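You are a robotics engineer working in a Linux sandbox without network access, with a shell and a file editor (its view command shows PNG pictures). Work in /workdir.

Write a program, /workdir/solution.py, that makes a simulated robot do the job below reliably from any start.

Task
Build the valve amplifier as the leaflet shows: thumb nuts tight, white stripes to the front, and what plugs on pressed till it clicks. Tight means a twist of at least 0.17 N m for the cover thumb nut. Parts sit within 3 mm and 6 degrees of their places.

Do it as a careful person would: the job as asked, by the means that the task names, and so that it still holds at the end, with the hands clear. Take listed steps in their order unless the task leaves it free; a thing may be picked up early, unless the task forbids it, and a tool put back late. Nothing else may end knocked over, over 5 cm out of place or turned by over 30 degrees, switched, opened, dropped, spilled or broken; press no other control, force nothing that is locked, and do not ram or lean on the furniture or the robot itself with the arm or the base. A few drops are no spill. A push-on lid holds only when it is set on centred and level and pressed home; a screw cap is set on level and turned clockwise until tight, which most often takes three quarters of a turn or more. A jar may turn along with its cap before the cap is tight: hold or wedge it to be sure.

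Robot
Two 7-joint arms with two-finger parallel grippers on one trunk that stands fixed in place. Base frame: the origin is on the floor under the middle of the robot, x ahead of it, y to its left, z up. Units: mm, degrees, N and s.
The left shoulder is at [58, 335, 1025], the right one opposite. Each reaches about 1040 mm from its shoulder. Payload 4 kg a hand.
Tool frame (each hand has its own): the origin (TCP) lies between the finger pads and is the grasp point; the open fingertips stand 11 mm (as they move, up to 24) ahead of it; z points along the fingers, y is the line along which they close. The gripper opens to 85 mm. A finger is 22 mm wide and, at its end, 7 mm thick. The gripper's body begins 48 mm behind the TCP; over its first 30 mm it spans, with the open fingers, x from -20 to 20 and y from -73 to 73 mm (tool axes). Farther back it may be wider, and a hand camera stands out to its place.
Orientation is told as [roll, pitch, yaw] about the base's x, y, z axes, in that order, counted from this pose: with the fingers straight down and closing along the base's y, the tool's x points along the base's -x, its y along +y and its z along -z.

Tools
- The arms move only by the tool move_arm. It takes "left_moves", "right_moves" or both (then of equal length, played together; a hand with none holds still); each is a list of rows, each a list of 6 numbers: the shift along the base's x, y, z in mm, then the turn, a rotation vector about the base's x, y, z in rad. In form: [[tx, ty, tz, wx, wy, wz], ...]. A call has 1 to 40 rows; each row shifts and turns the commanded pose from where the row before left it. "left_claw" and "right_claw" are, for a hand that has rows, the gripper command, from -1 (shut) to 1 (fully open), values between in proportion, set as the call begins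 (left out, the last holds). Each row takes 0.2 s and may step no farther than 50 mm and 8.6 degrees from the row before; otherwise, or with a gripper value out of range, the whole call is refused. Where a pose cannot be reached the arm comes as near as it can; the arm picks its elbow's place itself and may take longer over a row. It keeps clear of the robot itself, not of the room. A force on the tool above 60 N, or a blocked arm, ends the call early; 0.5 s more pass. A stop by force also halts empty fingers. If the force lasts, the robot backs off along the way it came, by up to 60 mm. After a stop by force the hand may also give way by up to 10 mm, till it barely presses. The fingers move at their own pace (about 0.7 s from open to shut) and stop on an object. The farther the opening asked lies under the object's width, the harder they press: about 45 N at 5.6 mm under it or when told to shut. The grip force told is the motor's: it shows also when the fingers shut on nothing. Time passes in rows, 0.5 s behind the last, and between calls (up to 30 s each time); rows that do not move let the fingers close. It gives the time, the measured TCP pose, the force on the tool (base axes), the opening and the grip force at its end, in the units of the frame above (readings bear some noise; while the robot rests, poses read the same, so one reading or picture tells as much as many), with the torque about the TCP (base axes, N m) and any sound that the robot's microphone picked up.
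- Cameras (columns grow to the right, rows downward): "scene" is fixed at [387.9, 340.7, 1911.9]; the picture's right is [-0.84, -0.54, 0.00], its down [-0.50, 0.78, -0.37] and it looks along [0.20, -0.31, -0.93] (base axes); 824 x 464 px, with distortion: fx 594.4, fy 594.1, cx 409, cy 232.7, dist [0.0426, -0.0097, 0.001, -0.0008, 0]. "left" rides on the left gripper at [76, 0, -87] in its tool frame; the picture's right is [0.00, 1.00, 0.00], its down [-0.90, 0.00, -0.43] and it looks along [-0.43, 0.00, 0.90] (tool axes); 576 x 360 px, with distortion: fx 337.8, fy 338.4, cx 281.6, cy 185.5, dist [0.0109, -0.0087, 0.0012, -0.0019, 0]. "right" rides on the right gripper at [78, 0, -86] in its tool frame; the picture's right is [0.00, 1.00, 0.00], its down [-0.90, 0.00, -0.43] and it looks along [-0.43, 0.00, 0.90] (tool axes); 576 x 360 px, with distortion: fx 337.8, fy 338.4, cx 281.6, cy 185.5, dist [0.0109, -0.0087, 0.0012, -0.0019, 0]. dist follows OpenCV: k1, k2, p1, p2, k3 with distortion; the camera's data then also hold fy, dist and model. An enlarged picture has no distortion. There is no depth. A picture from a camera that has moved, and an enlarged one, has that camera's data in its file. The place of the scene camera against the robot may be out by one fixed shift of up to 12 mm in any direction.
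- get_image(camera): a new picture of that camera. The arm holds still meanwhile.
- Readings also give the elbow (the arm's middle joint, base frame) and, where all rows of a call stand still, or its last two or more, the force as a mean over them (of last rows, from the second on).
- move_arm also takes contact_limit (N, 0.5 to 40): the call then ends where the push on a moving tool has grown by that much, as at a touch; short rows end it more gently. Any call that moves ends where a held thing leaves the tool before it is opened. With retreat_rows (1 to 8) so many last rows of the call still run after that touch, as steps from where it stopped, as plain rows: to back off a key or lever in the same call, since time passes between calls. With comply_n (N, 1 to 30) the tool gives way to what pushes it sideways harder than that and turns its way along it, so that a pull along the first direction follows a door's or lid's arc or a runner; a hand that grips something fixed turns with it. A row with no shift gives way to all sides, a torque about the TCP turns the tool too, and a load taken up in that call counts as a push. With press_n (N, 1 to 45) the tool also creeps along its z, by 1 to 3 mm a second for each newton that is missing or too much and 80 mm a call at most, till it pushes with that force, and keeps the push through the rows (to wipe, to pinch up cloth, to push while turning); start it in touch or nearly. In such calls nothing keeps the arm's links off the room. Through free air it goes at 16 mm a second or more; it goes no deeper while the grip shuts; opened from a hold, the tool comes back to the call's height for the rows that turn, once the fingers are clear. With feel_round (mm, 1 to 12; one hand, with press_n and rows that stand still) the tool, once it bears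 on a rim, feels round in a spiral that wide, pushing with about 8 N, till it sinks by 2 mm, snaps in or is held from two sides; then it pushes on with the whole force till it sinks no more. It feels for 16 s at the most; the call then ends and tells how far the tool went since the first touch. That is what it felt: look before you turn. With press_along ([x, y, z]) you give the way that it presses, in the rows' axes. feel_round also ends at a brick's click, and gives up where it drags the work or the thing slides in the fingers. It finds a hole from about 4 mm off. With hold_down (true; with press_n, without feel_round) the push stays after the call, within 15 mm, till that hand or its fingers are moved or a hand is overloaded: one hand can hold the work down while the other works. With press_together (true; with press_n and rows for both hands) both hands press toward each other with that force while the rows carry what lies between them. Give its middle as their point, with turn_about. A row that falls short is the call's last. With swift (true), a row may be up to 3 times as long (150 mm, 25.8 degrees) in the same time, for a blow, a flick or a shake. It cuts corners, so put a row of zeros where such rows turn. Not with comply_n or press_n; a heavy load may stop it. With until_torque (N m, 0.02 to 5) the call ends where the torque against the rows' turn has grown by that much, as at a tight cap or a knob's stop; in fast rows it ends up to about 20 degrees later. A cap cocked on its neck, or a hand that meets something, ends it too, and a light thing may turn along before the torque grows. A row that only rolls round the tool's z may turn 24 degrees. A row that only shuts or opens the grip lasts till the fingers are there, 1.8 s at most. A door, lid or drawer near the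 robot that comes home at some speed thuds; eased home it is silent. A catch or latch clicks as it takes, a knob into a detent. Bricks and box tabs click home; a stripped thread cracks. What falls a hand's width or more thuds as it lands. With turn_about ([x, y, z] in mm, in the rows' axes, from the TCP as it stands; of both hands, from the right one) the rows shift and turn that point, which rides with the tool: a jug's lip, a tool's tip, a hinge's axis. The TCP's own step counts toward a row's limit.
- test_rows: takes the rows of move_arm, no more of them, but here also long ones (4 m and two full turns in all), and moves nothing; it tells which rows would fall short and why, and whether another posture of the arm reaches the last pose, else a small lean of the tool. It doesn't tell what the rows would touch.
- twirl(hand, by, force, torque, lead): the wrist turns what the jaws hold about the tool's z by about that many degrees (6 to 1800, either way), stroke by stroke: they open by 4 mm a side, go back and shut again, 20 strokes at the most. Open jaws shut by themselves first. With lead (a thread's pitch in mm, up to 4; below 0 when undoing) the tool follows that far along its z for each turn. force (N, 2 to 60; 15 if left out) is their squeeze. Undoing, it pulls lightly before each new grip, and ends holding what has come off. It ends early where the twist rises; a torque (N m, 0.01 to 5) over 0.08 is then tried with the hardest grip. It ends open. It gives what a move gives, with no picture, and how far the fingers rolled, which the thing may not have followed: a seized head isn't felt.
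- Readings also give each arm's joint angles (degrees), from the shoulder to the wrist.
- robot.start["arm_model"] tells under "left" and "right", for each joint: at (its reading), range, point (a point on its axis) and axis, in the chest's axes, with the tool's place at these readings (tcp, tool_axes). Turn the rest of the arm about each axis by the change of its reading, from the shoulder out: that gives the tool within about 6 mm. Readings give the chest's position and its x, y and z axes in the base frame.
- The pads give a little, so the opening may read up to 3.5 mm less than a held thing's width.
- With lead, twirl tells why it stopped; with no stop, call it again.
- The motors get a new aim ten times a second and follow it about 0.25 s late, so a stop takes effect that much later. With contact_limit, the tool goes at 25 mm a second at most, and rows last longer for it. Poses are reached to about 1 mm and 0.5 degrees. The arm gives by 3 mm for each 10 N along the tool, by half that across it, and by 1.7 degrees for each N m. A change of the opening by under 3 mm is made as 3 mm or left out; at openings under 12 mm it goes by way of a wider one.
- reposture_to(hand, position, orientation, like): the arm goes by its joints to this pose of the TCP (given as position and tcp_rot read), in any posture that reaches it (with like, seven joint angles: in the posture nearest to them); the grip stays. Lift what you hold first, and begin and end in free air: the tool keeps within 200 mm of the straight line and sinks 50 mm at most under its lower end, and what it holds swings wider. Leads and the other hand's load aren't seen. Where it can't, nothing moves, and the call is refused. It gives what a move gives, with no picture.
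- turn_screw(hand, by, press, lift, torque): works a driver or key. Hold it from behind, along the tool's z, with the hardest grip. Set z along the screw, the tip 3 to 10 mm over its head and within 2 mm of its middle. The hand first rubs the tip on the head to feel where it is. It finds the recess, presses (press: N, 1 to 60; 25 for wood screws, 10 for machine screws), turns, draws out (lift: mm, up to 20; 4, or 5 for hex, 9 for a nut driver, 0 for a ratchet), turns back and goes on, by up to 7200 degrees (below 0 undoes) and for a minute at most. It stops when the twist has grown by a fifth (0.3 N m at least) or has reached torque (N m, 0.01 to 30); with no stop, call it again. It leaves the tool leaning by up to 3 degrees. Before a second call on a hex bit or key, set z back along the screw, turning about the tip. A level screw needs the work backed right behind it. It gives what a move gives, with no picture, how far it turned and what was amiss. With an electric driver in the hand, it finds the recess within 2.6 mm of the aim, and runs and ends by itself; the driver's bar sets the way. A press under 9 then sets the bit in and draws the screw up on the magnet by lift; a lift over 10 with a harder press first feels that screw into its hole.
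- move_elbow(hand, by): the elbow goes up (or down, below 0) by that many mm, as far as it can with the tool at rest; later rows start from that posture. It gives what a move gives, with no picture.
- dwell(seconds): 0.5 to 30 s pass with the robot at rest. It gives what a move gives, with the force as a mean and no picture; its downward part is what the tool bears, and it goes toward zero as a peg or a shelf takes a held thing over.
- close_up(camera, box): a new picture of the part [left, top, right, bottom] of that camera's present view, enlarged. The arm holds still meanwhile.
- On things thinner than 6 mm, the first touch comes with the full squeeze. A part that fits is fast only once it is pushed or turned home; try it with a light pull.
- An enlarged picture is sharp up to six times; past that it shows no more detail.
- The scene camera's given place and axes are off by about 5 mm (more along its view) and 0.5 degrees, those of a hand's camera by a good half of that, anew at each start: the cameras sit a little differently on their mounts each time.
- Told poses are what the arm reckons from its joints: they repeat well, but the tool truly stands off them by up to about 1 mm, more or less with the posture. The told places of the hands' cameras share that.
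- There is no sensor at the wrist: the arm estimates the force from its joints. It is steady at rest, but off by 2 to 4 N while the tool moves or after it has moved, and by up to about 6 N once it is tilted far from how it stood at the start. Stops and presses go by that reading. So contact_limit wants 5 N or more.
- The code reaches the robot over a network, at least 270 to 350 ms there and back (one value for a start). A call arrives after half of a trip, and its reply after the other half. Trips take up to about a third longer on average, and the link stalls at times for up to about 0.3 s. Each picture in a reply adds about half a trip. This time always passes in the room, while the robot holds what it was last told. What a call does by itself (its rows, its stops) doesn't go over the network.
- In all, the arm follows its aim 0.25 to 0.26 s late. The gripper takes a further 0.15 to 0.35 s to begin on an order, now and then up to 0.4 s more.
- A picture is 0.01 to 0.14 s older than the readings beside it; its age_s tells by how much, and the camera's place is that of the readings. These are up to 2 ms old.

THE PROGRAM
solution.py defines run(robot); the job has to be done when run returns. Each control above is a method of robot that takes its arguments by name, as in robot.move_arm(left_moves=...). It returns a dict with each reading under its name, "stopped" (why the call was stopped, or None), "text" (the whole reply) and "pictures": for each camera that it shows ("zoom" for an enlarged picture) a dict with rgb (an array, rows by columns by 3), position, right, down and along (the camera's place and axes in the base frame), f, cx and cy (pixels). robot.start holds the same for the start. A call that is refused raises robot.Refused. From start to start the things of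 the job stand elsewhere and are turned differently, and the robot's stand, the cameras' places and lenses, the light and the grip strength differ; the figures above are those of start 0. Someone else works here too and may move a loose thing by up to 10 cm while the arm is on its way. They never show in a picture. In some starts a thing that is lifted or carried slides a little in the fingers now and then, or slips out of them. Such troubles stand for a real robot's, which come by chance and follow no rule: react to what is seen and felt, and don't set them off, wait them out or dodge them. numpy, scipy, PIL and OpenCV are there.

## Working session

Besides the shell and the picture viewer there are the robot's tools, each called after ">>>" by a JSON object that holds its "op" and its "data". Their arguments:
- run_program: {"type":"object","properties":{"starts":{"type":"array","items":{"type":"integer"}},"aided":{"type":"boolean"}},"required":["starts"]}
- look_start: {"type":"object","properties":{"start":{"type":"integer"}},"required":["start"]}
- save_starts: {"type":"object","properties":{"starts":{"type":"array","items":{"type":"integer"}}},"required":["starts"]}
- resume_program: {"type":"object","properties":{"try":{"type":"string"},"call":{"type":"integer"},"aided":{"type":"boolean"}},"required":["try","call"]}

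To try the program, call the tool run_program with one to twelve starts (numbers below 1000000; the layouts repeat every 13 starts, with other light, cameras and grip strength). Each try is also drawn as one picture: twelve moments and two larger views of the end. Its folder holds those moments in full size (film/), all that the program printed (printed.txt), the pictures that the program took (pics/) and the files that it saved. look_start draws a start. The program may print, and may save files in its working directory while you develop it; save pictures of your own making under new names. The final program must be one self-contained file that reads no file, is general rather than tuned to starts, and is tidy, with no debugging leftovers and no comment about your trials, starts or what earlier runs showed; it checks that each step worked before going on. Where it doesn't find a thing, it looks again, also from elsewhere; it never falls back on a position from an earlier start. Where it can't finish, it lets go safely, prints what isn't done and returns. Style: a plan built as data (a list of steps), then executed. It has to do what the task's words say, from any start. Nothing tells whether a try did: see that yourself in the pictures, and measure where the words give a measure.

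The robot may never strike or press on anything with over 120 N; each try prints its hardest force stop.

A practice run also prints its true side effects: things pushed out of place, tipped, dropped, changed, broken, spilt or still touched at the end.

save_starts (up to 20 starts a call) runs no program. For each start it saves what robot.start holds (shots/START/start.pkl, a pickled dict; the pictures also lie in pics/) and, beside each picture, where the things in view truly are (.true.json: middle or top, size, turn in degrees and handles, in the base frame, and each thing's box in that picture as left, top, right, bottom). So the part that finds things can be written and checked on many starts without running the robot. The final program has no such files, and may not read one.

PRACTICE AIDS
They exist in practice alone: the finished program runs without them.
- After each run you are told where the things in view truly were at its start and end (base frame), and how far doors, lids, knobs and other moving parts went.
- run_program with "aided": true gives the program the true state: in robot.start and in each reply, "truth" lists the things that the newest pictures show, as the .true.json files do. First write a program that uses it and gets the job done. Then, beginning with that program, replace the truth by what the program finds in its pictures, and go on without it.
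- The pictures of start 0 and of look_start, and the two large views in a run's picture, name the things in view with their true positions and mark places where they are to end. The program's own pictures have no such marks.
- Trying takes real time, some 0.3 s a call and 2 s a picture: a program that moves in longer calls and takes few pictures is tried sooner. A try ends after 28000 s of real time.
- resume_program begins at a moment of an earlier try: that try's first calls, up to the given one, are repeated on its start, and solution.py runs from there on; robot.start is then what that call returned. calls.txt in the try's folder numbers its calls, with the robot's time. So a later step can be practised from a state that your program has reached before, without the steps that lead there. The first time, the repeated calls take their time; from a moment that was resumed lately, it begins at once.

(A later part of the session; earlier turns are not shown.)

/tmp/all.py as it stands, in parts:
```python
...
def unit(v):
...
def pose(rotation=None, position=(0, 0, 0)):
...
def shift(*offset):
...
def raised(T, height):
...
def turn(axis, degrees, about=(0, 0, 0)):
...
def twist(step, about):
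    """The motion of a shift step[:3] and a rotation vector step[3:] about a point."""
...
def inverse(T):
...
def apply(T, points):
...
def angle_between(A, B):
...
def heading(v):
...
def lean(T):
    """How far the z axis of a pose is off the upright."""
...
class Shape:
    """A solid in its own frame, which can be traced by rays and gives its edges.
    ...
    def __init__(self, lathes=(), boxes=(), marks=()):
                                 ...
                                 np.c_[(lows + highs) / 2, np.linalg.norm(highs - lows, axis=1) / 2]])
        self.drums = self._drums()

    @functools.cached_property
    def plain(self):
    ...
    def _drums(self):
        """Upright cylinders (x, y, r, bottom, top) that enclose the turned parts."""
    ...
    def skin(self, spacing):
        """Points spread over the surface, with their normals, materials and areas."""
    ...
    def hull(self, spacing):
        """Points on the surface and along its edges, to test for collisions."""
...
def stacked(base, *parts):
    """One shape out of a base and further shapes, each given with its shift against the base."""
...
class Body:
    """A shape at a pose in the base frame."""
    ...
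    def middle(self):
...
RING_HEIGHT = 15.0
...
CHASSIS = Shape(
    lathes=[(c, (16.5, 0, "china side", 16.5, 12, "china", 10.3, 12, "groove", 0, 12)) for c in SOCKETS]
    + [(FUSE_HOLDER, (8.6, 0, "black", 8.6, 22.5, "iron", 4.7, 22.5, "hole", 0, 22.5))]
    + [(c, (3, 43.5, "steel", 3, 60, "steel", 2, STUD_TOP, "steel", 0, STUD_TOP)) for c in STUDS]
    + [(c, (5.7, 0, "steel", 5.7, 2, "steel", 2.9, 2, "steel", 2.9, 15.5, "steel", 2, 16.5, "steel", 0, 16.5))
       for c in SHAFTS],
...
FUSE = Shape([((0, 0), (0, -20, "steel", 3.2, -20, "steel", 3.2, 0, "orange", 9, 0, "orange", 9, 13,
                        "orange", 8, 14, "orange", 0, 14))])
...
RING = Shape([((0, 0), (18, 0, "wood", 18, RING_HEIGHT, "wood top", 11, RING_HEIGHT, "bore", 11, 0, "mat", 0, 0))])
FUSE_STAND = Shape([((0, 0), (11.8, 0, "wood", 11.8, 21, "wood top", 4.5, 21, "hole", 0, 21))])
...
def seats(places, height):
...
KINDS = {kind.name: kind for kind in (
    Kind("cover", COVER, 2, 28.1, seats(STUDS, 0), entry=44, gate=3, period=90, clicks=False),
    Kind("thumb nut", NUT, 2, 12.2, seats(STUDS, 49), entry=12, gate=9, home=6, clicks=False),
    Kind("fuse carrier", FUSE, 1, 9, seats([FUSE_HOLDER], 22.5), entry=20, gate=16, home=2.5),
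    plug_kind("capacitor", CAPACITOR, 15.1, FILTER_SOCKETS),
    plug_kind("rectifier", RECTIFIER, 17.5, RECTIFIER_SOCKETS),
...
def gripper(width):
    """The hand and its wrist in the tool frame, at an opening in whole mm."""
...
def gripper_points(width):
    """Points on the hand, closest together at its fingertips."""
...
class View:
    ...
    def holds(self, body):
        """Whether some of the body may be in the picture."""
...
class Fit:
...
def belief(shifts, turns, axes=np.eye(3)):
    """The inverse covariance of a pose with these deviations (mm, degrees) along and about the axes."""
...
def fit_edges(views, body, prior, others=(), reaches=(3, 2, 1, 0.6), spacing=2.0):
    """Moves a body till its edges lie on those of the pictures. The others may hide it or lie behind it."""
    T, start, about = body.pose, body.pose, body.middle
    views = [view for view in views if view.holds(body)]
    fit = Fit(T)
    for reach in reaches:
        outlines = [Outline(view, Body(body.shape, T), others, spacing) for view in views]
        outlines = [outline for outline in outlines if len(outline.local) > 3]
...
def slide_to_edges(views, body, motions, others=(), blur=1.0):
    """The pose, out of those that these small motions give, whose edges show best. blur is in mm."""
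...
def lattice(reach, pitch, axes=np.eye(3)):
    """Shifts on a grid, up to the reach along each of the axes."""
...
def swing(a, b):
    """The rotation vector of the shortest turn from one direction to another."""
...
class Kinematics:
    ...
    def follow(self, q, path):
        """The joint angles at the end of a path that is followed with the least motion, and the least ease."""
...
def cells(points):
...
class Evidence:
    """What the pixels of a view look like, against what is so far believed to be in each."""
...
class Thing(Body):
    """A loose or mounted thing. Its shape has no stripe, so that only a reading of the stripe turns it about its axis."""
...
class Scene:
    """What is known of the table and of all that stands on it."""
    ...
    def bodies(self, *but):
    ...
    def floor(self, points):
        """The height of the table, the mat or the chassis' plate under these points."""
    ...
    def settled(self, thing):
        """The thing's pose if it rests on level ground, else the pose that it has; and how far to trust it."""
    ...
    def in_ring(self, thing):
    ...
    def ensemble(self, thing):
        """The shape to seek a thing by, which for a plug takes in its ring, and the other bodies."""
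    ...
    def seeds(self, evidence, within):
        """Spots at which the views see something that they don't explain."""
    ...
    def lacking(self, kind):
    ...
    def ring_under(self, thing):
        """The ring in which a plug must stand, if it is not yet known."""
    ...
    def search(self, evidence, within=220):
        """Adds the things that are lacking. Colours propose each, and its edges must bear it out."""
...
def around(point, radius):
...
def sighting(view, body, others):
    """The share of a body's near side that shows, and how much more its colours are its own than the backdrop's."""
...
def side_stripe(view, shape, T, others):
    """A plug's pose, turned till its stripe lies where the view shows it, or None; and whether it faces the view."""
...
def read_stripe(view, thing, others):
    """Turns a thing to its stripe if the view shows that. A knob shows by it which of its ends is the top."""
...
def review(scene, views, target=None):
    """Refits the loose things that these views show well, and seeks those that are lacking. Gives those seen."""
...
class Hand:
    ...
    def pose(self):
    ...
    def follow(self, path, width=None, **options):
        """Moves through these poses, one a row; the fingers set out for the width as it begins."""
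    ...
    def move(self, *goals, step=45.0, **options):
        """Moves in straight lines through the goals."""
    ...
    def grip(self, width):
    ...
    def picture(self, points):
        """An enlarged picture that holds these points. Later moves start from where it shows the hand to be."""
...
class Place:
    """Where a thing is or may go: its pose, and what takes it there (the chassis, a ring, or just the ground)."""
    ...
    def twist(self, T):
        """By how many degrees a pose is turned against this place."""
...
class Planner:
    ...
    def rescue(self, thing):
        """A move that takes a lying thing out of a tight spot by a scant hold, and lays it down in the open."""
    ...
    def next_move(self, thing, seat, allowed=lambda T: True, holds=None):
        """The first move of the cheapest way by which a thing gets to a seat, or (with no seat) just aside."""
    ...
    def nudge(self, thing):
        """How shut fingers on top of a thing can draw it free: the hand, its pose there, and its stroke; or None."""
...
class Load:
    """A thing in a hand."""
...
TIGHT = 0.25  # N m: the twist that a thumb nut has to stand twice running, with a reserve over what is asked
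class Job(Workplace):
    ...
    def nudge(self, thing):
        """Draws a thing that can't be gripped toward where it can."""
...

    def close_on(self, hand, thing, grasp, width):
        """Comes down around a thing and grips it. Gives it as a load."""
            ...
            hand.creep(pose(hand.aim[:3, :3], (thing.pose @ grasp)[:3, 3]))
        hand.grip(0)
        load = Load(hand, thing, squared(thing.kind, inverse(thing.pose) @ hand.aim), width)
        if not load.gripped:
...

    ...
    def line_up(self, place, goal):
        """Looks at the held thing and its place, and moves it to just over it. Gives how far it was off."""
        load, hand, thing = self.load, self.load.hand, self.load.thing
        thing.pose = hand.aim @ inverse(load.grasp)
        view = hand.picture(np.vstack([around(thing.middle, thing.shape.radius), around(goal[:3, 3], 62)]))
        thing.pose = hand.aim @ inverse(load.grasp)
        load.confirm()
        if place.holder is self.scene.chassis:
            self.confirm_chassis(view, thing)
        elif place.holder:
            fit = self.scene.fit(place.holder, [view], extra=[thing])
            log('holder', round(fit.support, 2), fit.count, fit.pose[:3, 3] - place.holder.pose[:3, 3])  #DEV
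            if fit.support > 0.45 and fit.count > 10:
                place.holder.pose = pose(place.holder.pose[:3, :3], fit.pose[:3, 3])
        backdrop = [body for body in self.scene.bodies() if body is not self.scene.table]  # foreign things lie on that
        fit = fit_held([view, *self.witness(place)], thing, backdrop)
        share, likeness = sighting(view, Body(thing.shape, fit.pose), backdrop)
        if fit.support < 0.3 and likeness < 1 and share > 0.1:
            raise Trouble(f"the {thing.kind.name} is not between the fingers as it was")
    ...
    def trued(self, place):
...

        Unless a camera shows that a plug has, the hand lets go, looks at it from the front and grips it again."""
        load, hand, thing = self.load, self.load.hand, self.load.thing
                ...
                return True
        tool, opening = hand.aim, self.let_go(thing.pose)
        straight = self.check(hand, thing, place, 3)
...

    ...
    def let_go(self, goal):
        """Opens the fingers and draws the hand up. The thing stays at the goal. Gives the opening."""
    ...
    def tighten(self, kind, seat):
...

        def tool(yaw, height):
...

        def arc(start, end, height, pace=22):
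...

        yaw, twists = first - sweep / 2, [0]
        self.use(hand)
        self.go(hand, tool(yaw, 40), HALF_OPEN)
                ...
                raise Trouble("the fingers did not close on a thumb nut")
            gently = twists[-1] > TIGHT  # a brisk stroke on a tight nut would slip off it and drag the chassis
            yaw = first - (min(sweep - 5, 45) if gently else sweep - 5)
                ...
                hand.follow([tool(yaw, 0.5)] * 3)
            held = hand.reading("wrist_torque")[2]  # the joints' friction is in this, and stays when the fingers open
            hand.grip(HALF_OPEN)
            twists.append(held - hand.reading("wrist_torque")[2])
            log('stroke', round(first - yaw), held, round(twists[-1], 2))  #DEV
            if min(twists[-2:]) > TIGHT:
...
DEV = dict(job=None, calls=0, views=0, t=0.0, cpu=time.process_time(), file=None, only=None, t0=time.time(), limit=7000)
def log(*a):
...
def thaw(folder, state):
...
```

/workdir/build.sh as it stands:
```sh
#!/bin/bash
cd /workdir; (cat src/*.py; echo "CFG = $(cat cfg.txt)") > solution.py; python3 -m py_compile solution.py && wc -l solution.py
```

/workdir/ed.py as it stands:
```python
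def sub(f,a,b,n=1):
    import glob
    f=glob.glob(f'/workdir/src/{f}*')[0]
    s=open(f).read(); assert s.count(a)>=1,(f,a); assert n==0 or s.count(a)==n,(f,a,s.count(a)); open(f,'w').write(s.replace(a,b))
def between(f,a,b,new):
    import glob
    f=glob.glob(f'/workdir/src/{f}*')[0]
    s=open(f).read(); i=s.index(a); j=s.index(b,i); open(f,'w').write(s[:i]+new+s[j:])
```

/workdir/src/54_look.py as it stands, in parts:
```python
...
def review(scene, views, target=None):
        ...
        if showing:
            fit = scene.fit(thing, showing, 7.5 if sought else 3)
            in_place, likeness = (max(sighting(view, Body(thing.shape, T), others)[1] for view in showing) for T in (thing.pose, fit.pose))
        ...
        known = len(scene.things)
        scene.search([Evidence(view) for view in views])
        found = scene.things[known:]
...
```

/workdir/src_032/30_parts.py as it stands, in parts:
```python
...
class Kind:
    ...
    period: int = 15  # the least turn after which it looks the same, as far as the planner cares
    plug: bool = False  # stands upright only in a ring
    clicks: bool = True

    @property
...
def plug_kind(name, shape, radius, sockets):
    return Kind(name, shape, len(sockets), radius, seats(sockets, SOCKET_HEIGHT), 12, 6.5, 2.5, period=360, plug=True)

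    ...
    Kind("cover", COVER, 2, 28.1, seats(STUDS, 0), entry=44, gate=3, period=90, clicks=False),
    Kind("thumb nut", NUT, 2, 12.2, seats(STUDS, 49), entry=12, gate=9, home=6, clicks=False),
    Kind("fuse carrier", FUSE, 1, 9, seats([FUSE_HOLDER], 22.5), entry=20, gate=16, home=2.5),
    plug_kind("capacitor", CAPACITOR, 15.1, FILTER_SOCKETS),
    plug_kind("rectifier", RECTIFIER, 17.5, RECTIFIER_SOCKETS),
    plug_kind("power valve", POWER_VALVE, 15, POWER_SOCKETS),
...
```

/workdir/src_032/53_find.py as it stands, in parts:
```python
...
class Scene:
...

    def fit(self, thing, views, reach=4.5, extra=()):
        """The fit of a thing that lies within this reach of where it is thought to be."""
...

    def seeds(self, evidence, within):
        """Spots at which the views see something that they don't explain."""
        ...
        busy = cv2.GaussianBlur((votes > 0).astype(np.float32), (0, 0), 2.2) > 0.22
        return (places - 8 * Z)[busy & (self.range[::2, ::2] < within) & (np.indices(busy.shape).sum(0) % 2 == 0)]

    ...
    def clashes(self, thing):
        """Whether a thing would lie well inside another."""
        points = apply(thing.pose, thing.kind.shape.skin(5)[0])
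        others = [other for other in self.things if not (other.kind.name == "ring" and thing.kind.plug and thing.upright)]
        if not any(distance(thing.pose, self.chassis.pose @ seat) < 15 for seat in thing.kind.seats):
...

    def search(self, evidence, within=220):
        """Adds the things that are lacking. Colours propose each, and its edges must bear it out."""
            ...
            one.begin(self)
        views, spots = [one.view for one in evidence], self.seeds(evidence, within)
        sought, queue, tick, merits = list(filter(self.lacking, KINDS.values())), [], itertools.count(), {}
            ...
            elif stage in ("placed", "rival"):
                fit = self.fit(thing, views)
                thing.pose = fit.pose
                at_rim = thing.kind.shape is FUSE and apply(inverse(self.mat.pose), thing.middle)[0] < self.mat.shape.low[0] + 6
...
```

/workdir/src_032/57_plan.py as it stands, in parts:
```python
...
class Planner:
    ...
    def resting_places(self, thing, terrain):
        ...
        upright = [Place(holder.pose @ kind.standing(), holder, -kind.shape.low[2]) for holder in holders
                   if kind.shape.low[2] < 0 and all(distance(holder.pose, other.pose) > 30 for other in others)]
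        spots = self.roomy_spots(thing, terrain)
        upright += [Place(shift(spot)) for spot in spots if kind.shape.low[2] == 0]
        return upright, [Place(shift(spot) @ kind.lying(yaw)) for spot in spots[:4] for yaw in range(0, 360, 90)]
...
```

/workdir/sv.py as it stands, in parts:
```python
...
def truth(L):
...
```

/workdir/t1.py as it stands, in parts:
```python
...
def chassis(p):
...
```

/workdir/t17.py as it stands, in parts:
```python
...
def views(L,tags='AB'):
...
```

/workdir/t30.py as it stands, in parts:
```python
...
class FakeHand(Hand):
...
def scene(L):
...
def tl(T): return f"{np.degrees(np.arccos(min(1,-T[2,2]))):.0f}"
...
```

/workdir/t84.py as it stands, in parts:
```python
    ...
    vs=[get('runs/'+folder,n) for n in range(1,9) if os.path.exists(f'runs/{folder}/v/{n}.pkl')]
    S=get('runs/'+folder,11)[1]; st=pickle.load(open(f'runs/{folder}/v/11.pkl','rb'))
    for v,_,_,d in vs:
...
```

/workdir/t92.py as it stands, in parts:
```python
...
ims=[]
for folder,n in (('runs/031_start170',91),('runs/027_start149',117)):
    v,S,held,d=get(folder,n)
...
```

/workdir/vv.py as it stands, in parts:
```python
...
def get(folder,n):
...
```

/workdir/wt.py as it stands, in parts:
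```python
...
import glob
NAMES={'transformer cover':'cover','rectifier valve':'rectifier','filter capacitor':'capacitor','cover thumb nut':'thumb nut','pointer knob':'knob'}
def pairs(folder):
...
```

```bash
cd /workdir; cat > t97.py <<'E'
import re,glob
for f in sorted(glob.glob('runs/02[17]*/log.txt')+glob.glob('runs/03*/log.txt')):
    rows=[];flag=''
    for l in open(f):
        if 'until_torque' in l and ' call ' in l: flag=('g' if "'swift': False" in l else '')+('T' if 'torque grew' in l else 'L' if 'left the tool' in l else '?')
        m=re.search(r'\] stroke (\S+) (\S+) (\S+)',l)
        if m: rows.append((m[1],m[2],m[3],flag)); flag=''
        if 'done: tighten' in l:
            k=next((i for i,r in enumerate(rows) if r[3] or float(r[2])>.25),len(rows))
            print(f[5:-8],len(rows),k,' '.join(f"{r[3]}{r[0]}:{r[2]}" for r in rows[k:][:9])); rows=[]
E
python3 t97.py
```

```text
021_start143 15 13 T142:0.51 T11:0.41
021_start143 9 7 T163:0.6 T39:0.6
021_start144 21 19 T67:0.42 T32:0.45
021_start144 18 16 T39:0.4 T42:0.48
021_start145 17 15 125:0.31 T66:0.51
021_start145 17 15 135:0.27 T38:0.69
021_start146 18 16 T46:0.46 T53:0.42
021_start146 19 13 125:0.28 125:-0.04 125:0.02 125:0.24 T65:0.34 T29:0.38
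021_start147 21 19 T79:0.67 T36:0.58
021_start147 18 16 T35:0.61 T35:0.52
021_start148 20 16 T45:0.68 L130:-0.03 T8:0.5 T7:0.65
021_start148 17 15 135:0.31 T24:0.54
021_start149 19 17 T81:0.37 T49:0.27
021_start149 18 16 T37:0.41 T38:0.55
027_start149 19 17 T60:0.51 gT21:0.42
027_start149 17 15 135:0.47 gT27:0.55
027_start150 18 16 125:0.58 gT32:0.79
027_start150 20 16 T33:0.41 gT35:0.25 T35:0.38 gT36:0.33
027_start164 9 7 T173:0.36 gT5:0.55
027_start164 9 7 T166:0.53 gT36:0.58
027_start165 20 17 L106:0.09 T11:0.48 gT9:0.64
027_start165 18 14 135:0.26 45:0.0 T113:0.42 gT29:0.37
027_start166 21 19 T119:0.7 gT31:0.69
027_start166 9 7 T139:0.36 gT7:0.45
027_start167 18 16 T80:0.36 gT39:0.68
027_start167 17 15 135:0.46 gT18:0.42
027_start168 18 16 135:0.36 gT28:0.56
027_start168 18 16 T82:0.47 gT38:0.76
031_start169 15 13 T145:0.36 gT14:0.59
031_start169 11 7 T168:0.54 gT7:0.23 T34:0.53 gT38:0.59
031_start170 19 17 T53:0.31 gT48:0.62
031_start170 18 16 T25:0.3 gT33:0.66
031_start171 19 17 125:0.68 gT34:0.27
031_start171 18 16 T36:0.31 gT39:0.52
031_start172 18 16 T28:0.43 gT30:0.75
031_start172 18 16 T47:0.32 gT9:0.62
031_start173 18 16 T57:0.46 gT16:0.57
031_start173 18 16 T51:0.37 gT9:0.34
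031_start174 22 17 T88:0.62 gT25:-0.12 125:0.19 125:0.52 45:0.28
031_start174 18 16 T23:0.43 gT28:0.47
031_start177 9 7 T148:0.73 gT15:0.7
031_start177 11 7 T172:0.43 gT5:0.2 T9:0.29 gT6:0.39
032_start183 35 16 T30:0.3 gT17:0.24 L100:0.16 L79:-0.03 L86:0.0 L84:-0.27 L53:-0.01 L85:0.01 L67:-0.09
032_start183 17 15 135:0.38 gT19:0.48
032_start185 18 16 T58:0.53 gT12:0.49
032_start185 19 16 T67:0.24 T30:0.5 gT30:0.5
032_start188 18 16 T48:0.37 gT8:0.53
032_start188 18 13 T140:0.06 135:0.04 135:0.15 T30:0.32 gT35:0.49
032_start189 18 16 T59:0.28 gT19:0.34
032_start189 17 15 135:0.29 gT33:0.49
032_start190 10 7 T172:0.25 T17:0.44 gT6:0.65
032_start190 9 7 T149:0.32 gT19:0.32
032_start192 24 22 T28:0.51 gT26:0.38
032_start192 9 7 T139:0.48 gT7:0.5
032_start194 17 15 135:0.26 gT24:0.63
032_start194 18 16 T64:0.46 gT23:0.73
```

```bash
cd /workdir; python3 - <<'E'
from ed import *
sub('20','''        self.drums = self._drums()
''','''        self.drums = self._drums()
        self.round = not (len(self.blocks) or x.any() or y.any())
''')
sub('40','''    views = [view for view in views if view.holds(body)]
    fit = Fit(T)
''','''    views = [view for view in views if view.holds(body)]
    prior = prior + body.shape.round * belief(np.inf, (np.inf, np.inf, 0.01), T[:3, :3])  # no edge tells that turn
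    fit = Fit(T)
''')
between('62','''        load, hand, thing = self.load, self.load.hand, self.load.thing
        if self.link.clicked or not thing.kind.striped:''','''        tool, opening = hand.aim, self.let_go(thing.pose)''','''        load, hand, thing = self.load, self.load.hand, self.load.thing
        if self.link.clicked or not thing.kind.striped:
            return True
        thing.pose, others = hand.pose @ inverse(load.grasp), self.scene.bodies()
        view = hand.picture(around(thing.middle, thing.shape.radius + 8))
        if not thing.kind.plug:
            read_stripe(view, thing, others)
            load.grasp = inverse(thing.pose) @ hand.aim
            log('trued knob', round(place.twist(thing.pose), 1))  #DEV
            return abs(place.twist(thing.pose)) < 3
        fit = fit_edges([view], thing, belief((2, 2, 0.3), 1, view.pose[:3, :3]), others, (1.5, 1, 0.6), 1.0)
        T, _ = side_stripe(view, thing.kind.shape, fit.pose, others)
        log('trued', T is not None and round(place.twist(T), 1))  #DEV
        if T is not None and abs(place.twist(T)) < 2:
            return True
''')
sub('62','Unless a camera shows that a plug has,','Unless its camera shows that a plug has,')
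sub('62','''        yaw, twists = first - sweep / 2, [0]
''','''        yaw, twists, balked = first - sweep / 2, [0], [False]
''')
between('62','''            gently = twists[-1] > TIGHT''','''            held = hand.reading''','''            gently = any(balked[-2:])  # a brisk stroke on a tight nut would slip off it and drag the chassis
            yaw = first - (min(sweep - 5, 45) if gently else sweep - 5)
            stopped = hand.follow(arc(first, yaw, 0.5, 4 if gently else 22), swift=not gently,
                                  until_torque=0.65 if gently else 0.55)["stopped"]
            if stopped:
                yaw = yaw - 5 + (heading(hand.pose[:3, 1]) - heading(tool(yaw, 0)[:3, 1]) + 20) % 360 - 20
                hand.follow([tool(yaw, 0.5)] * 3)
''')
sub('62','''            log('stroke', round''','''            balked.append(bool(stopped) or twists[-1] > TIGHT)
            log('stroke', round''')
sub('62','''        hand.grip(0)
        load = Load(''','''        if thing.lying and not thing.kind.plug:
            self.touch_down(hand, thing)
        hand.grip(0)
        load = Load(''')
sub('62','''    def close_on(self''','''    def touch_down(self, hand, thing):
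        """Lowers fingertips that are just over the ground till they touch it, to get all the hold that a small thing gives."""
        def clearance():
            points = apply(hand.aim, gripper_points(round(hand.width)))
            return np.min(points[:, 2] - self.scene.floor(points))

        log('clearance', round(clearance(), 1))  #DEV
        if clearance() < 4.5:
            hand.move(raised(hand.aim, -14), step=2, contact_limit=7)
            hand.aim = hand.pose
            log('touched', round(clearance(), 1))  #DEV
            thing.pose = raised(thing.pose, np.clip(clearance(), -3, 0))

    def close_on(self''')
E
./build.sh; cat dev.py | head -40; cat > t98.py <<'E'
from vv import *
import sys
folder='runs/032_start189'
for n in (79,80,106,107,142,173):
    v,S,held,d=get(folder,n)
    S.things=[t for t in S.things if t.kind.name!='fuse carrier']
    K=KINDS['fuse carrier']; best=[]
    for b in range(0,360,15):
        R=turn(Z,b)@turn(Y,127); T=shift(np.array([882,-39,768.5])-R[:3,:3]@FUSE.middle)@R
        T=slide_to_edges([v],Body(FUSE,T),lattice((4.5,4.5,0),1.5),S.bodies())
        f=fit_edges([v],Body(FUSE,T),belief((4,4,2),(7,7,12)),S.bodies(),(2.5,1.5,.8))
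        best.append((f.support,f.count,b,apply(f.pose,FUSE.middle),round(lean(f.pose)),round(heading(f.pose[:3,2])),round(sighting(v,Body(FUSE,f.pose),S.bodies())[1],1)))
    print(n,*[b for b in sorted(best,key=lambda b:-b[0])[:2]])
print([ (x,S.barrier[cells(np.array([x,-39.]))],S.foreign[cells(np.array([x,-39.]))]) for x in range(856,930,6)])
E
OMP_NUM_THREADS=1 python3 t98.py | sed 's/np.float..//g; s/np.//g'
```

```text
2800 solution.py
import glob,pickle,sys,time
def load(upto='99'):
    g={'__name__':'devmod'}
    import types
    m=types.ModuleType('devmod'); sys.modules['devmod']=m
    src=''.join(open(f).read() for f in sorted(glob.glob('/workdir/src/*.py')) if f.split('/')[-1][:2]<=upto)
    open('/tmp/all.py','w').write(src)
    exec(compile(src,'/tmp/all.py','exec'),m.__dict__)
    return {k:v for k,v in m.__dict__.items() if not k.startswith('__')}
def overlay(G,view,bodies,others=(),S=2,spacing=1.5,fine=True):
    import cv2,numpy as np
    im=cv2.resize(np.clip(view.rgb,0,255).astype('u1'),None,fx=S,fy=S,interpolation=cv2.INTER_CUBIC)
    for b in bodies:
        o=G['Outline'](view,b,[x for x in others if x is not b],spacing)
        if len(o.local)<2: continue
        P,px,n=o.at(b.pose); off,w=o.measure(b.pose,1.0); g=view.grain(P)
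        for p,nn,f,ww,gg in zip(px,n,off,w,g):
            ok=ww>0.3 and abs(f)<max(.45,1.5*gg)
            cv2.circle(im,tuple(((p+.5)*S*16-8).astype(int)),16,(0,255,0) if ok else (255,0,255),-1,cv2.LINE_AA,4)
    return im
def save(name,ims,cols=2):
    import cv2,numpy as np
    H=max(i.shape[0] for i in ims);W=max(i.shape[1] for i in ims)
    rows=(len(ims)+cols-1)//cols
    M=np.zeros((rows*H,cols*W,3),'u1')
    for k,i in enumerate(ims): M[k//cols*H:k//cols*H+i.shape[0],k%cols*W:k%cols*W+i.shape[1]]=i
    cv2.imwrite('/workdir/view/'+name+'.png',M[...,::-1])
def survey(L):
    import cv2
    f=glob.glob(f'/workdir/runs/01[56]_start{104+L}/survey.pkl')[0]
    D=pickle.load(open(f,'rb'))
    for d in D: d['pic']['rgb']=cv2.imdecode(d['pic'].pop('png'),cv2.IMREAD_COLOR)
    return D
def truths(D):
    import numpy as np
    out=[]
    for d in D:
        for t in d['truth'] or []:
            if not any(o['name']==t['name'] and np.linalg.norm(np.subtract(o['centre'],t['centre']))<12 for o in out): out.append(t)
    return out
79 ((1.0), 35, 210, array([882.5, -42.3, 768.4]), 128, -151, (4.7)) ((0.967741935483871), 30, 225, array([881.6, -40.5, 768.5]), 128, -136, (4.8))
80 ((0.7047484898394617), 48, 195, array([879.4, -40.4, 767.6]), 122, -151, (4.1)) ((0.6910079042795966), 45, 210, array([879.5, -40.3, 767.7]), 122, -150, (3.9))
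106 ((0.8819826094370109), 78, 210, array([882.9, -38.6, 768.3]), 128, -151, (2.9)) ((0.8006534604051698), 71, 195, array([883.4, -39.7, 768.3]), 129, -160, (3.0))
107 ((0.7867628483545213), 66, 195, array([882.3, -38.1, 768.6]), 127, -151, (3.3)) ((0.7486327308190619), 62, 210, array([882. , -37.8, 768.5]), 129, -148, (3.1))
142 ((0.8715632817108948), 58, 195, array([879.5, -40.7, 767.9]), 127, -148, (4.3)) ((0.7972536951602279), 56, 210, array([879.2, -40.8, 768.2]), 126, -148, (4.2))
173 ((0.9146894340680964), 61, 195, array([879.4, -41. , 767.3]), 127, -148, (4.3)) ((0.9012303088158476), 61, 210, array([879. , -41.1, 767.9]), 127, -147, (4.2))
[(856, (762.9265), False_), (862, (762.9265), False_), (868, (751.9265), False_), (874, (751.9265), False_), (880, (751.9265), False_), (886, (763.9265), True_), (892, (775.9265), True_), (898, (787.9265), True_), (904, (799.9265), True_), (910, (811.9265), True_), (916, (823.9265), True_), (922, (835.9265), True_), (928, (847.9265), True_)]
```

```bash
cd /workdir; python3 - <<'E'
from ed import *
between('53','''    def fit(self, thing, views''','''    def seeds(''','''    def propped(self, thing):
        """The poses of a thing that lies with one end or the other up on something."""
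        level = unit(thing.pose[:3, 2] * [1, 1, 0])
        flat = twist(np.r_[0, 0, 0, swing(thing.pose[:3, 2], level)], thing.middle) @ thing.pose
        poses = [turn(Z, yaw, thing.middle) @ turn(np.cross(Z, level), slope, thing.middle) @ flat
                 for slope in (-40, -20, 20, 40) for yaw in (-12, 12)]
        feet = [min(apply(T, thing.kind.shape.hull(4)), key=lambda point: point[2]) for T in poses]
        return [raised(T, self.floor(foot) - foot[2]) for T, foot in zip(poses, feet)]

    def fit(self, thing, views, reach=4.5, extra=(), thorough=False):
        """The fit of a thing that lies within this reach of where it is thought to be: at rest, unless that fits ill."""
        shape, others = self.ensemble(thing)

        def refit(T, prior=belief(4, (7, 7, 12))):
            T = slide_to_edges(views, Body(shape, T), lattice((reach, reach, 0), 1.5), [*others, *extra])
            return fit_edges(views, Body(shape, T), prior, [*others, *extra], (2.5, 1.5, 0.8))

        T, prior = self.settled(thing)
        fit, starts = refit(T, prior), [thing.pose] * int(angle_between(T, thing.pose) > 10)
        if fit.support < 0.7 and thing.lying:
            starts += self.propped(thing) if thorough else []
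            aslant = max(map(refit, starts), key=lambda other: other.support * other.count, default=fit)
            if aslant.support > max(fit.support + 0.15, 0.65) and aslant.count > fit.count:
                return aslant
        return fit

''')
sub('54','''fit = scene.fit(thing, showing, 7.5 if sought else 3)''','''fit = scene.fit(thing, showing, 7.5 if sought else 3, thorough=sought)''')
sub('53','''        points = apply(thing.pose, thing.kind.shape.skin(5)[0])
        others = [''','''        points = apply(thing.pose, thing.kind.shape.skin(5)[0])
        others = [''')
E
cat > t98.py <<'E'
from vv import *
import sys,time
folder='runs/032_start189'
K=KINDS['fuse carrier']
def show(S): return [(t.middle.round(1),round(lean(t.pose)),round(heading(t.pose[:3,2]))) for t in S.things if t.kind is K]
for n in (79,80,106,107,112,141,142,173):
    v,S,held,d=get(folder,n)
    before=show(S); t=next((t for t in S.things if t.kind is K),None); t0=time.time()
    r=review(S,[v],t)
    print(n,before,'->',show(S),round(time.time()-t0,1))
    if t:
        v,S,held,d=get(folder,n); S.things=[t for t in S.things if t.kind is not K]; review(S,[v]); print('   afresh',show(S))
E
OMP_NUM_THREADS=1 python3 t98.py | sed 's/np.float..//g; s/np.//g'
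```

```text
79 [] -> [(array([886. , -47.3, 761. ]), 89, 175)] 0.7
80 [(array([885.9, -47.2, 760.9]), 89, 175)] -> [] 0.3
   afresh []
106 [] -> [(array([872.7, -43.4, 768.9]), 0, 65)] 0.3
107 [(array([872.7, -43.4, 768.9]), 0, 65)] -> [(array([875.3, -42.1, 768.9]), 0, -150)] 0.0
   afresh []
112 [] -> [] 0.3
141 [] -> [(array([883.6, -42.9, 763.2]), 90, -166)] 0.8
142 [(array([885.1, -44.9, 760.8]), 90, -174)] -> [(array([880.7, -40.6, 766.3]), 127, -148)] 0.2
   afresh []
173 [(array([884.5, -44.1, 760.8]), 88, -168)] -> [(array([880.4, -40.8, 766.1]), 127, -148)] 0.2
   afresh []
```

```bash
cd /workdir; grep -n "RING\|in_ring\|ring_under\|FUSE_STAND\|\"ring\"" src/*.py | cut -c1-210
```

```text
src/20_shape.py:46:MIRRORING = ("steel", "mirror", "glass", "finger", "lid", "gloss", "pins")
src/20_shape.py:47:SHINY = np.array([name in MIRRORING or "brass" in name for name in LOOKS])  # lighter or darker than what is behind
src/20_shape.py:48:DOUBT = np.float32([0.4 if name == "glass" else 1.5 if name in MIRRORING else 3.5 for name in LOOKS])  # from one pixel
src/30_parts.py:13:RING_HEIGHT = 15.0
src/30_parts.py:60:RING = Shape([((0, 0), (18, 0, "wood", 18, RING_HEIGHT, "wood top", 11, RING_HEIGHT, "bore", 11, 0, "mat", 0, 0))])
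src/30_parts.py:61:FUSE_STAND = Shape([((0, 0), (11.8, 0, "wood", 11.8, 21, "wood top", 4.5, 21, "hole", 0, 21))])
src/30_parts.py:88:        return turn(Z, yaw) @ shift(0, 0, RING_HEIGHT if self.plug else FUSE_STAND.high[2] * (self.shape is FUSE))
src/30_parts.py:118:    Kind("ring", RING, 9), Kind("fuse stand", FUSE_STAND, 1))}
src/53_find.py:297:        in_ring = thing.kind.plug and thing.upright
src/53_find.py:298:        foot = T[2, 3] - RING_HEIGHT if in_ring else points[:, 2].min()
src/53_find.py:301:        rough = heights.max() > self.ground.max() + 1 or np.ptp(heights) > 1 or (foot - heights[0] > 7 and not in_ring)
src/53_find.py:307:    def in_ring(self, thing):
src/53_find.py:308:        return thing.kind.plug and thing.upright and thing.pose[2, 3] < self.ground[cells(thing.pose[:3, 3])] + 2 * RING_HEIGHT
src/53_find.py:312:        if not self.in_ring(thing):
src/53_find.py:314:        rings = [ring for ring in self.things if ring.shape is RING and distance(ring.pose, thing.pose) < 25]
src/53_find.py:315:        return stacked(thing.shape, (RING, (0, 0, -RING_HEIGHT))), self.bodies(thing, *rings)
src/53_find.py:376:        others = [other for other in self.things if not (other.kind.name == "ring" and thing.kind.plug and thing.upright)]
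src/53_find.py:385:    def ring_under(self, thing):
src/53_find.py:388:        known = any(other.shape is RING and np.linalg.norm(other.pose[:3, 3] - foot) < 15 for other in self.things)
src/53_find.py:389:        return [Thing(RING, shift(foot), KINDS["ring"])] if self.in_ring(thing) and not known else []
src/53_find.py:429:                for new in [thing, *self.ring_under(thing)]:
src/57_plan.py:178:        holders = [other for other in scene.things if other.shape is (RING if kind.plug else FUSE_STAND)]
```

```bash
cd /workdir; python3 - <<'E'
from ed import *
sub('30','''RING_HEIGHT = 15.0
''','')
sub('30','''RING = Shape([((0, 0), (18, 0, "wood", 18, RING_HEIGHT, "wood top", 11, RING_HEIGHT, "bore", 11, 0, "mat", 0, 0))])''','''RING = Shape([((0, 0), (18, 0, "wood", 18, 15, "wood top", 11, 15, "bore", 11, 0, "mat", 0, 0))])''')
sub('30','''    plug: bool = False  # stands upright only in a ring
    clicks: bool = True
''','''    stand: Shape = None  # what it needs in order to stand upright
    clicks: bool = True

    @property
    def plug(self):
        return self.stand is RING
''')
sub('30','''        return turn(Z, yaw) @ shift(0, 0, RING_HEIGHT if self.plug else FUSE_STAND.high[2] * (self.shape is FUSE))''','''        return turn(Z, yaw) @ shift(0, 0, self.stand.high[2] if self.stand else 0)''')
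sub('30','period=360, plug=True)','period=360, stand=RING)')
sub('30','entry=20, gate=16, home=2.5),','entry=20, gate=16, home=2.5, stand=FUSE_STAND),')
sub('53','''        in_ring = thing.kind.plug and thing.upright
        foot = T[2, 3] - RING_HEIGHT if in_ring else points[:, 2].min()
''','''        stand = thing.upright and thing.kind.stand
        foot = T[2, 3] - stand.high[2] if stand else points[:, 2].min()
''')
sub('53','(foot - heights[0] > 7 and not in_ring)','(foot - heights[0] > 7 and not stand)')
between('53','''    def in_ring(self, thing):''','''    def propped(''','''    def in_stand(self, thing):
        foot = thing.pose[:3, 3]
        return thing.kind.stand and thing.upright and foot[2] < self.ground[cells(foot)] + thing.kind.stand.high[2] + 15

    def stands_under(self, thing):
        return [other for other in self.things if other.shape is thing.kind.stand
                and np.linalg.norm((other.pose - thing.pose)[:2, 3]) < 18]

    def ensemble(self, thing):
        """The shape to seek a thing by, which takes in the stand that it is in, and the other bodies."""
        if not self.in_stand(thing):
            return thing.shape, self.bodies(thing)
        stand = thing.kind.stand
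        return stacked(thing.shape, (stand, (0, 0, -stand.high[2]))), self.bodies(thing, *self.stands_under(thing))

''')
sub('53','''if not (other.kind.name == "ring" and thing.kind.plug and thing.upright)]''','''if not (other.shape is thing.kind.stand and thing.upright)]''')
between('53','''    def ring_under(''','''    def search(''','''    def unseen_stands(self, thing):
        """The stand in which a thing must be, if that is not yet known."""
        foot = np.r_[thing.pose[:2, 3], self.ground[cells(thing.pose[:3, 3])]]
        unseen = self.in_stand(thing) and not self.stands_under(thing)
        return [Thing(kind.shape, shift(foot), kind) for kind in KINDS.values() if unseen and kind.shape is thing.kind.stand]

''')
sub('53','*self.ring_under(thing)]','*self.unseen_stands(thing)]')
sub('57','''if other.shape is (RING if kind.plug else FUSE_STAND)]''','''if other.shape is kind.stand]''')
sub('57','''                   if kind.shape.low[2] < 0 and all(distance''','''                   if all(distance''')
sub('57','''for spot in spots if kind.shape.low[2] == 0]''','''for spot in spots if not kind.stand]''')
sub('53','''for yaw in (-12, 12)]''','''for yaw in (-24, 0, 24)]''')
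sub('53','''    def search(self, evidence, within=220):''','''    def search(self, evidence, thorough=False):''')
sub('53','''self.seeds(evidence, within)''','''self.seeds(evidence)''')
sub('53','''    def seeds(self, evidence, within):''','''    def seeds(self, evidence):''')
sub('53','''(self.range[::2, ::2] < within)''','''(self.range[::2, ::2] < 220)''')
sub('53','''                fit = self.fit(thing, views)
''','''                fit = self.fit(thing, views, thorough=thorough)
''')
sub('54','''scene.search([Evidence(view) for view in views])''','''scene.search([Evidence(view) for view in views], thorough=True)''')
E
./build.sh; OMP_NUM_THREADS=1 python3 t98.py | sed 's/np.float..//g; s/np.//g'; ls t*.py | wc -l; grep -l "def main\|survey(" t*.py | tr '\n' ' '
```

```text
2828 solution.py
79 [] -> [(array([886. , -47.3, 761. ]), 89, 175)] 1.1
80 [(array([885.9, -47.2, 760.9]), 89, 175)] -> [] 0.3
   afresh []
106 [] -> [(array([882.9, -38.6, 768.7]), 129, -152)] 1.4
107 [(array([872.7, -43.4, 768.9]), 0, 65)] -> [(array([882.1, -38. , 768.6]), 129, -150)] 1.5
   afresh [(array([882.1, -38. , 768.6]), 129, -150)]
112 [] -> [(array([882.2, -38. , 768.9]), 131, -145)] 1.6
141 [] -> [(array([880.6, -39.6, 769.5]), 131, -123)] 2.1
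142 [(array([885.1, -44.9, 760.8]), 90, -174)] -> [(array([880.1, -40.7, 767.2]), 127, -148)] 0.2
   afresh []
173 [(array([884.5, -44.1, 760.8]), 88, -168)] -> [(array([879.6, -41. , 767.3]), 127, -147)] 0.3
   afresh []
80
t10.py t11.py t12.py t13.py t17.py t9.py 
```

```bash
cd /workdir; cat t17.py | head -40; echo ------; cat t30.py | head -50; ls -t t*.py | head -40 | tr '\n' ' '; grep -l "Scene(ev" t*.py
```

```text
from dev import *
G=load(); globals().update(G)
np.set_printoptions(precision=2,suppress=True,linewidth=200)
def views(L,tags='AB'):
    D=survey(L); out={}
    for n in ('left','right'):
        ds=[d for d in D if d['cam']==n]; ms=[inverse(d['pose'])@View(d['pic']).told for d in ds]
        m=pose(Rotation.from_matrix([x[:3,:3] for x in ms]).mean().as_matrix(),np.mean([x[:3,3] for x in ms],0))
        d=[d for d in ds if d['tag']=='finger'][2]; v=View(d['pic']); v.pose=m; S=pad_edges(d['width'])
        T=slide_to_edges([v],Body(S,np.eye(4)),lattice((8,8,11),1.5,m[:3,:3]),blur=1.0)
        f=fit_edges([v],Body(S,T),belief(4,.001),reaches=(1.5,1,.5,.5),spacing=1)
        corr=inverse(m)@inverse(f.pose)@m; out[n]=[]
        for d in ds:
            v=View(d['pic']); v.pose=v.told@corr; v.hands=[Body(gripper(40),v.told@inverse(m))]; v.tag=d['tag']; out[n].append(v)
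    return out,truths(D)
def camera_turns(groups,chassis):
    rows=[];size=6+3*len(groups)
    H=np.zeros((size,size)); b=np.zeros(size); H[:6,:6]=belief(20,(0.03,0.03,5)); H[6:,6:]=np.eye(size-6)/np.radians(.3)**2
    for k,views in enumerate(groups):
        for v in views:
            fit=fit_edges([v],chassis,belief(6,1),reaches=(4,2.5,1.5,1),spacing=4)
            if fit.support<.4 or fit.count<60: print('   skip',fit.support,fit.count); continue
            R=v.pose[:3,:3]; J=np.zeros((6,size)); J[:,:6]=np.eye(6)
            J[:,6+3*k:9+3*k]=-np.vstack([np.cross(R.T,chassis.middle-v.hands[0].pose[:3,3]).T,R])
            W=np.linalg.inv(np.linalg.inv(fit.information+belief(20,5))+np.linalg.inv(belief(.7,.1)))
            e=motion(chassis.pose,fit.pose,chassis.middle); H+=J.T@W@J; b+=J.T@W@e; rows.append((J,e,fit))
    x=np.linalg.solve(H,b)
    if VERB:
        for J,e,f in rows: print('    ',e*[1,1,1,57,57,57],(e-J@x)*[1,1,1,57,57,57],round(f.support,2),f.count)
    return twist(x[:6],chassis.middle)@chassis.pose,x[6:].reshape(-1,3)
VERB=0
if __name__=='__main__':
  M=pickle.load(open('data/mounts.pkl','rb'))
  for L in range(13):
    VERB=L<2
    VV,tr=views(L); groups=[[v for v in VV[n] if v.tag in 'AB'] for n in VV]
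    E=[Evidence(v,v.hands) for g in groups for v in g]
    f=find_chassis(E,750); t=time.time()
    T,turns=camera_turns(groups,Body(CHASSIS,f.pose)); t=time.time()-t
    for n,w in zip(VV,turns):
------
from t18 import *
class FakeHand(Hand):
    def __init__(s,name,start):
        s.name=name; s.side=1 if name=='left' else -1
        s.arm=Kinematics(start['arm_model'][name],pose(np.transpose(start["chest axes"]), start["chest position"]))
        s.aim=tool_pose((390,420*s.side,1170),-50*s.side,45); s.parked=False; s.mishaps=[]; s.mount=shift(77,0,-87)
        q,e=s.arm.postures([s.aim]); q=q.reshape(-1,7); e=e.ravel()-abs(q[:,6])/3; s.q=q[e.argmax()]
    @property
    def joints(s): return s.q
def scene(L):
    f=f'data/scene{L}.pkl'
    import os
    if not os.path.exists(f):
        VV,V,ch,tr=aligned(L); S=Scene([Evidence(v) for v in V],ch)
        pickle.dump({k:v for k,v in S.__dict__.items() if isinstance(v,np.ndarray)},open(f,'wb'))
    S=Scene.__new__(Scene); S.__dict__.update(pickle.load(open(f,'rb')))
    F=pickle.load(open(f'data/found{L}.pkl','rb')); S.chassis=Body(CHASSIS,F[-1][1])
    S.things=[Thing(KINDS[m].shape.plain,T,KINDS[m]) for m,T in F[:-1]]
    return S
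def tl(T): return f"{np.degrees(np.arccos(min(1,-T[2,2]))):.0f}"
if __name__=='__main__':
  st=pickle.load(open('shots/1/start.pkl','rb')); H=[FakeHand(n,st) for n in ('left','right')]
  t=time.time(); print({k.name:len(holds_of(k).poses) for k in KINDS.values() if k.seats},time.time()-t)
  for L in map(int,sys.argv[1:]):
    S=scene(L); P=Planner(S,H); rng=np.random.default_rng(L); out=[]; t0=time.time()
    for t in S.things:
        if t.upright and t.kind.period==360:
            t.stripe_seen=True; t.pose=t.pose@turn(Z,(rng.uniform(-40,40) if t.kind.plug else rng.uniform(0,360))-90-heading(t.pose[:3,0]))
    for k in KINDS.values():
        for seat in k.seats:
            place=Place(S.chassis.pose@seat,S.chassis,k.entry,k.gate,k.home,k.clicks)
            for _ in range(6):
                c=sorted([t for t in S.things if t.kind is k and not t.mounted],key=lambda t:not t.upright)
                for t in c:
                    m=P.next_move(t,place)
                    if m.cost<np.inf and m.margin>2: break
                    m2=P.clearing_move(t)
                    if m2.cost<np.inf: m=m2; t=m.thing; out.append('CLEAR'); break
                    if m.cost<np.inf: break
                else: out.append(f'**{k.name} FAIL at {t.middle.round()}**'); t.mounted=True; t.pose=place.pose; break
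                (m.cost>18 or m.margin<5) and out.append(f"{t.kind.name[:3]}{'' if m.place is place else '>'+str(m.goal[:2,3].round())+('L' if lean(m.goal)>45 else '')}:{m.hand.name[0]}{m.cost:.0f}({tl(t.pose@m.grasp)}/{tl(m.goal@m.grasp)} m{m.margin:.0f})")
                t.pose=m.goal; t.stripe_seen=t.upright and t.kind.striped; t.detours+=1
                if m.place is place: t.mounted=True; break
    print(L,round(time.time()-t0),' '.join(out),flush=True)
t98.py t97.py t96.py t95.py t94.py t93.py t92.py t91.py t90.py t89.py t88.py t87.py t86.py t85.py t84.py t30.py t83.py t82.py t81.py t80.py t74.py t72.py t73.py t71.py t70.py t69.py t68.py t67.py t66.py t65.py t64.py t63.py t62.py t61.py t60.py t59.py t58.py t57.py tr.py t56.py 
```

```bash
cd /workdir; cat > t99.py <<'E'
# survey regression on saved views
from vv import *
import glob,sys,time
folders=sorted(glob.glob('runs/03[1-9]_*')+glob.glob('runs/027_start1{49,50}')+['runs/027_start165','runs/027_start167','runs/027_start149'])
folders=[f for f in folders if glob.glob(f+'/v/12.pkl')]
NAME={'transformer cover':'cover','rectifier valve':'rectifier','filter capacitor':'capacitor','cover thumb nut':'thumb nut','pointer knob':'knob'}
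for folder in folders[int(sys.argv[1])::2]:
    ref=pickle.load(open(folder+'/v/11.pkl','rb')); views=[]; truth=[]
    for n in range(1,9):
        v,_,_,d=get(folder,n); told,mount,bal,*_=ref['hands'][d['hand']=='right']
        tool=v.told@inverse(told); v.pose=tool@mount; v.rgb=v.rgb*bal; v.hands=[Body(gripper(round(v.width+2)),tool)]; views.append(v)
        for t in d['truth'] or []:
            if not any(o['name']==t['name'] and np.linalg.norm(np.subtract(o['centre'],t['centre']))<12 for o in truth): truth.append(t)
    t0=time.time(); E=[Evidence(v) for v in views]; S=Scene(E,Body(CHASSIS,ref['chassis'])); S.search(E)
    bad=[]
    for t in truth:
        name=NAME.get(t['name'],t['name'])
        if name in KINDS and KINDS[name].seats:
            e=min((np.linalg.norm((x.middle-t['centre'])[:2]) for x in S.things if x.kind.name==name),default=99)
            if e>4: bad.append((name,t['centre'],t['tilt'],round(e)))
    print(folder[5:],round(time.time()-t0),[(k.name,S.lacking(k)) for k in KINDS.values() if S.lacking(k)],bad,flush=True)
E
export OMP_NUM_THREADS=1; (timeout 560 python3 t99.py 0 > /tmp/a.txt 2>&1 &) ; timeout 560 python3 t99.py 1 > /tmp/b.txt 2>&1; sleep 20; cat /tmp/a.txt /tmp/b.txt | cut -c1-250
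```

```text
027_start149 37 [] []
027_start167 40 [('knob', 1)] [('knob', [614.0, -215.0, 770.0], 0, 142)]
031_start170 36 [] []
031_start172 25 [] []
031_start174 93 [] []
032_start183 38 [] []
032_start188 53 [] []
027_start165 29 [] []
031_start169 28 [] []
031_start171 48 [] []
031_start173 48 [] [('rectifier', [735.0, 335.0, 815.0], 0, 5)]
031_start177 43 [] []
032_start185 48 [] []
032_start189 50 [] [('rectifier', [735.0, 335.0, 815.0], 0, 4), ('capacitor', [605.0, 477.0, 765.0], 91, 4)]
032_start192 33 [] []
```

```bash
cd /workdir; grep -h "survey" runs/027_*/log.txt runs/03*/log.txt | cut -c1-120; cat > t100.py <<'E'
from t30 import *
import vv
st=pickle.load(open('shots/1/start.pkl','rb')); H=[FakeHand(n,st) for n in ('left','right')]
folder='runs/032_start189'; d=pickle.load(open(folder+'/v/107.pkl','rb')); S=thaw(folder,d)
K=KINDS['fuse carrier']; t=next(t for t in S.things if t.kind is K)
R=turn(Z,-150)@turn(Y,128); t.pose=shift(np.array([882.1,-38,768.6])-R[:3,:3]@FUSE.middle)@R
P=Planner(S,H); place=Place(S.chassis.pose@K.seats[0],S.chassis,K.entry,K.gate,K.home,K.clicks)
for name,m in (('next',P.next_move(t,place)),('rescue',P.rescue(t))):
    print(name,m.cost,m.thing and (m.margin,m.width,tl(t.pose@m.grasp),tl(m.goal@m.grasp),m.goal[:3,3],lean(m.goal)))
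print(P.nudge(t))
E
OMP_NUM_THREADS=1 python3 t100.py
```

```text
[16 v10 20s] survey [700.1 -20.1 810.2] -90.06743450171206 []
[16 v10 20s] survey [700. -20. 811.] -89.99325138004768 []
[17 v10 31s] survey [627.8  26.2 811.5] 83.91070466358127 []
[18 v10 31s] survey [699.9 -19.7 811.7] -90.04627081215327 []
[16 v10 19s] survey [674.8 -49.3 811.6] -178.13918003284147 []
[16 v10 20s] survey [699.2 -21.  811.1] -89.9708636815931 []
[18 v10 32s] survey [699.7  30.5 811.2] -89.85594029078216 []
[17 v10 29s] survey [635.2 -67.2 811.5] -91.46711680747664 []
[16 v10 20s] survey [698.9 -20.7 812.9] -90.16450249374823 []
[16 v10 20s] survey [700.9 -19.4 810.6] -90.01799799088458 []
[17 v10 34s] survey [699.7  30.2 810.3] -89.92325049423596 []
[17 v10 35s] survey [699.7 -19.7 811.9] -89.82686870838727 []
[16 v10 20s] survey [700.7 -20.3 810.8] -90.0905957757726 []
[16 v10 20s] survey [629.2  27.6 811.4] 83.95984286264375 []
[16 v10 19s] survey [699.8 -21.4 811.1] -90.23947676749628 []
[16 v10 21s] survey [700.4  29.8 810.9] -90.00612760797684 []
[17 v10 36s] survey [700.1 -19.1 811.1] -89.97350490425274 []
[16 v10 20s] survey [699.1 -21.6 812.9] -89.85659325807595 []
[16 v10 20s] survey [628.   24.9 811.7] 83.99138165152748 []
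[16 v10 20s] survey [675.  -48.  811.7] -178.1113975557037 []
[17 v10 36s] survey [699.8  29.8 810. ] -90.02641147498129 []
next inf None
rescue inf None
None
```

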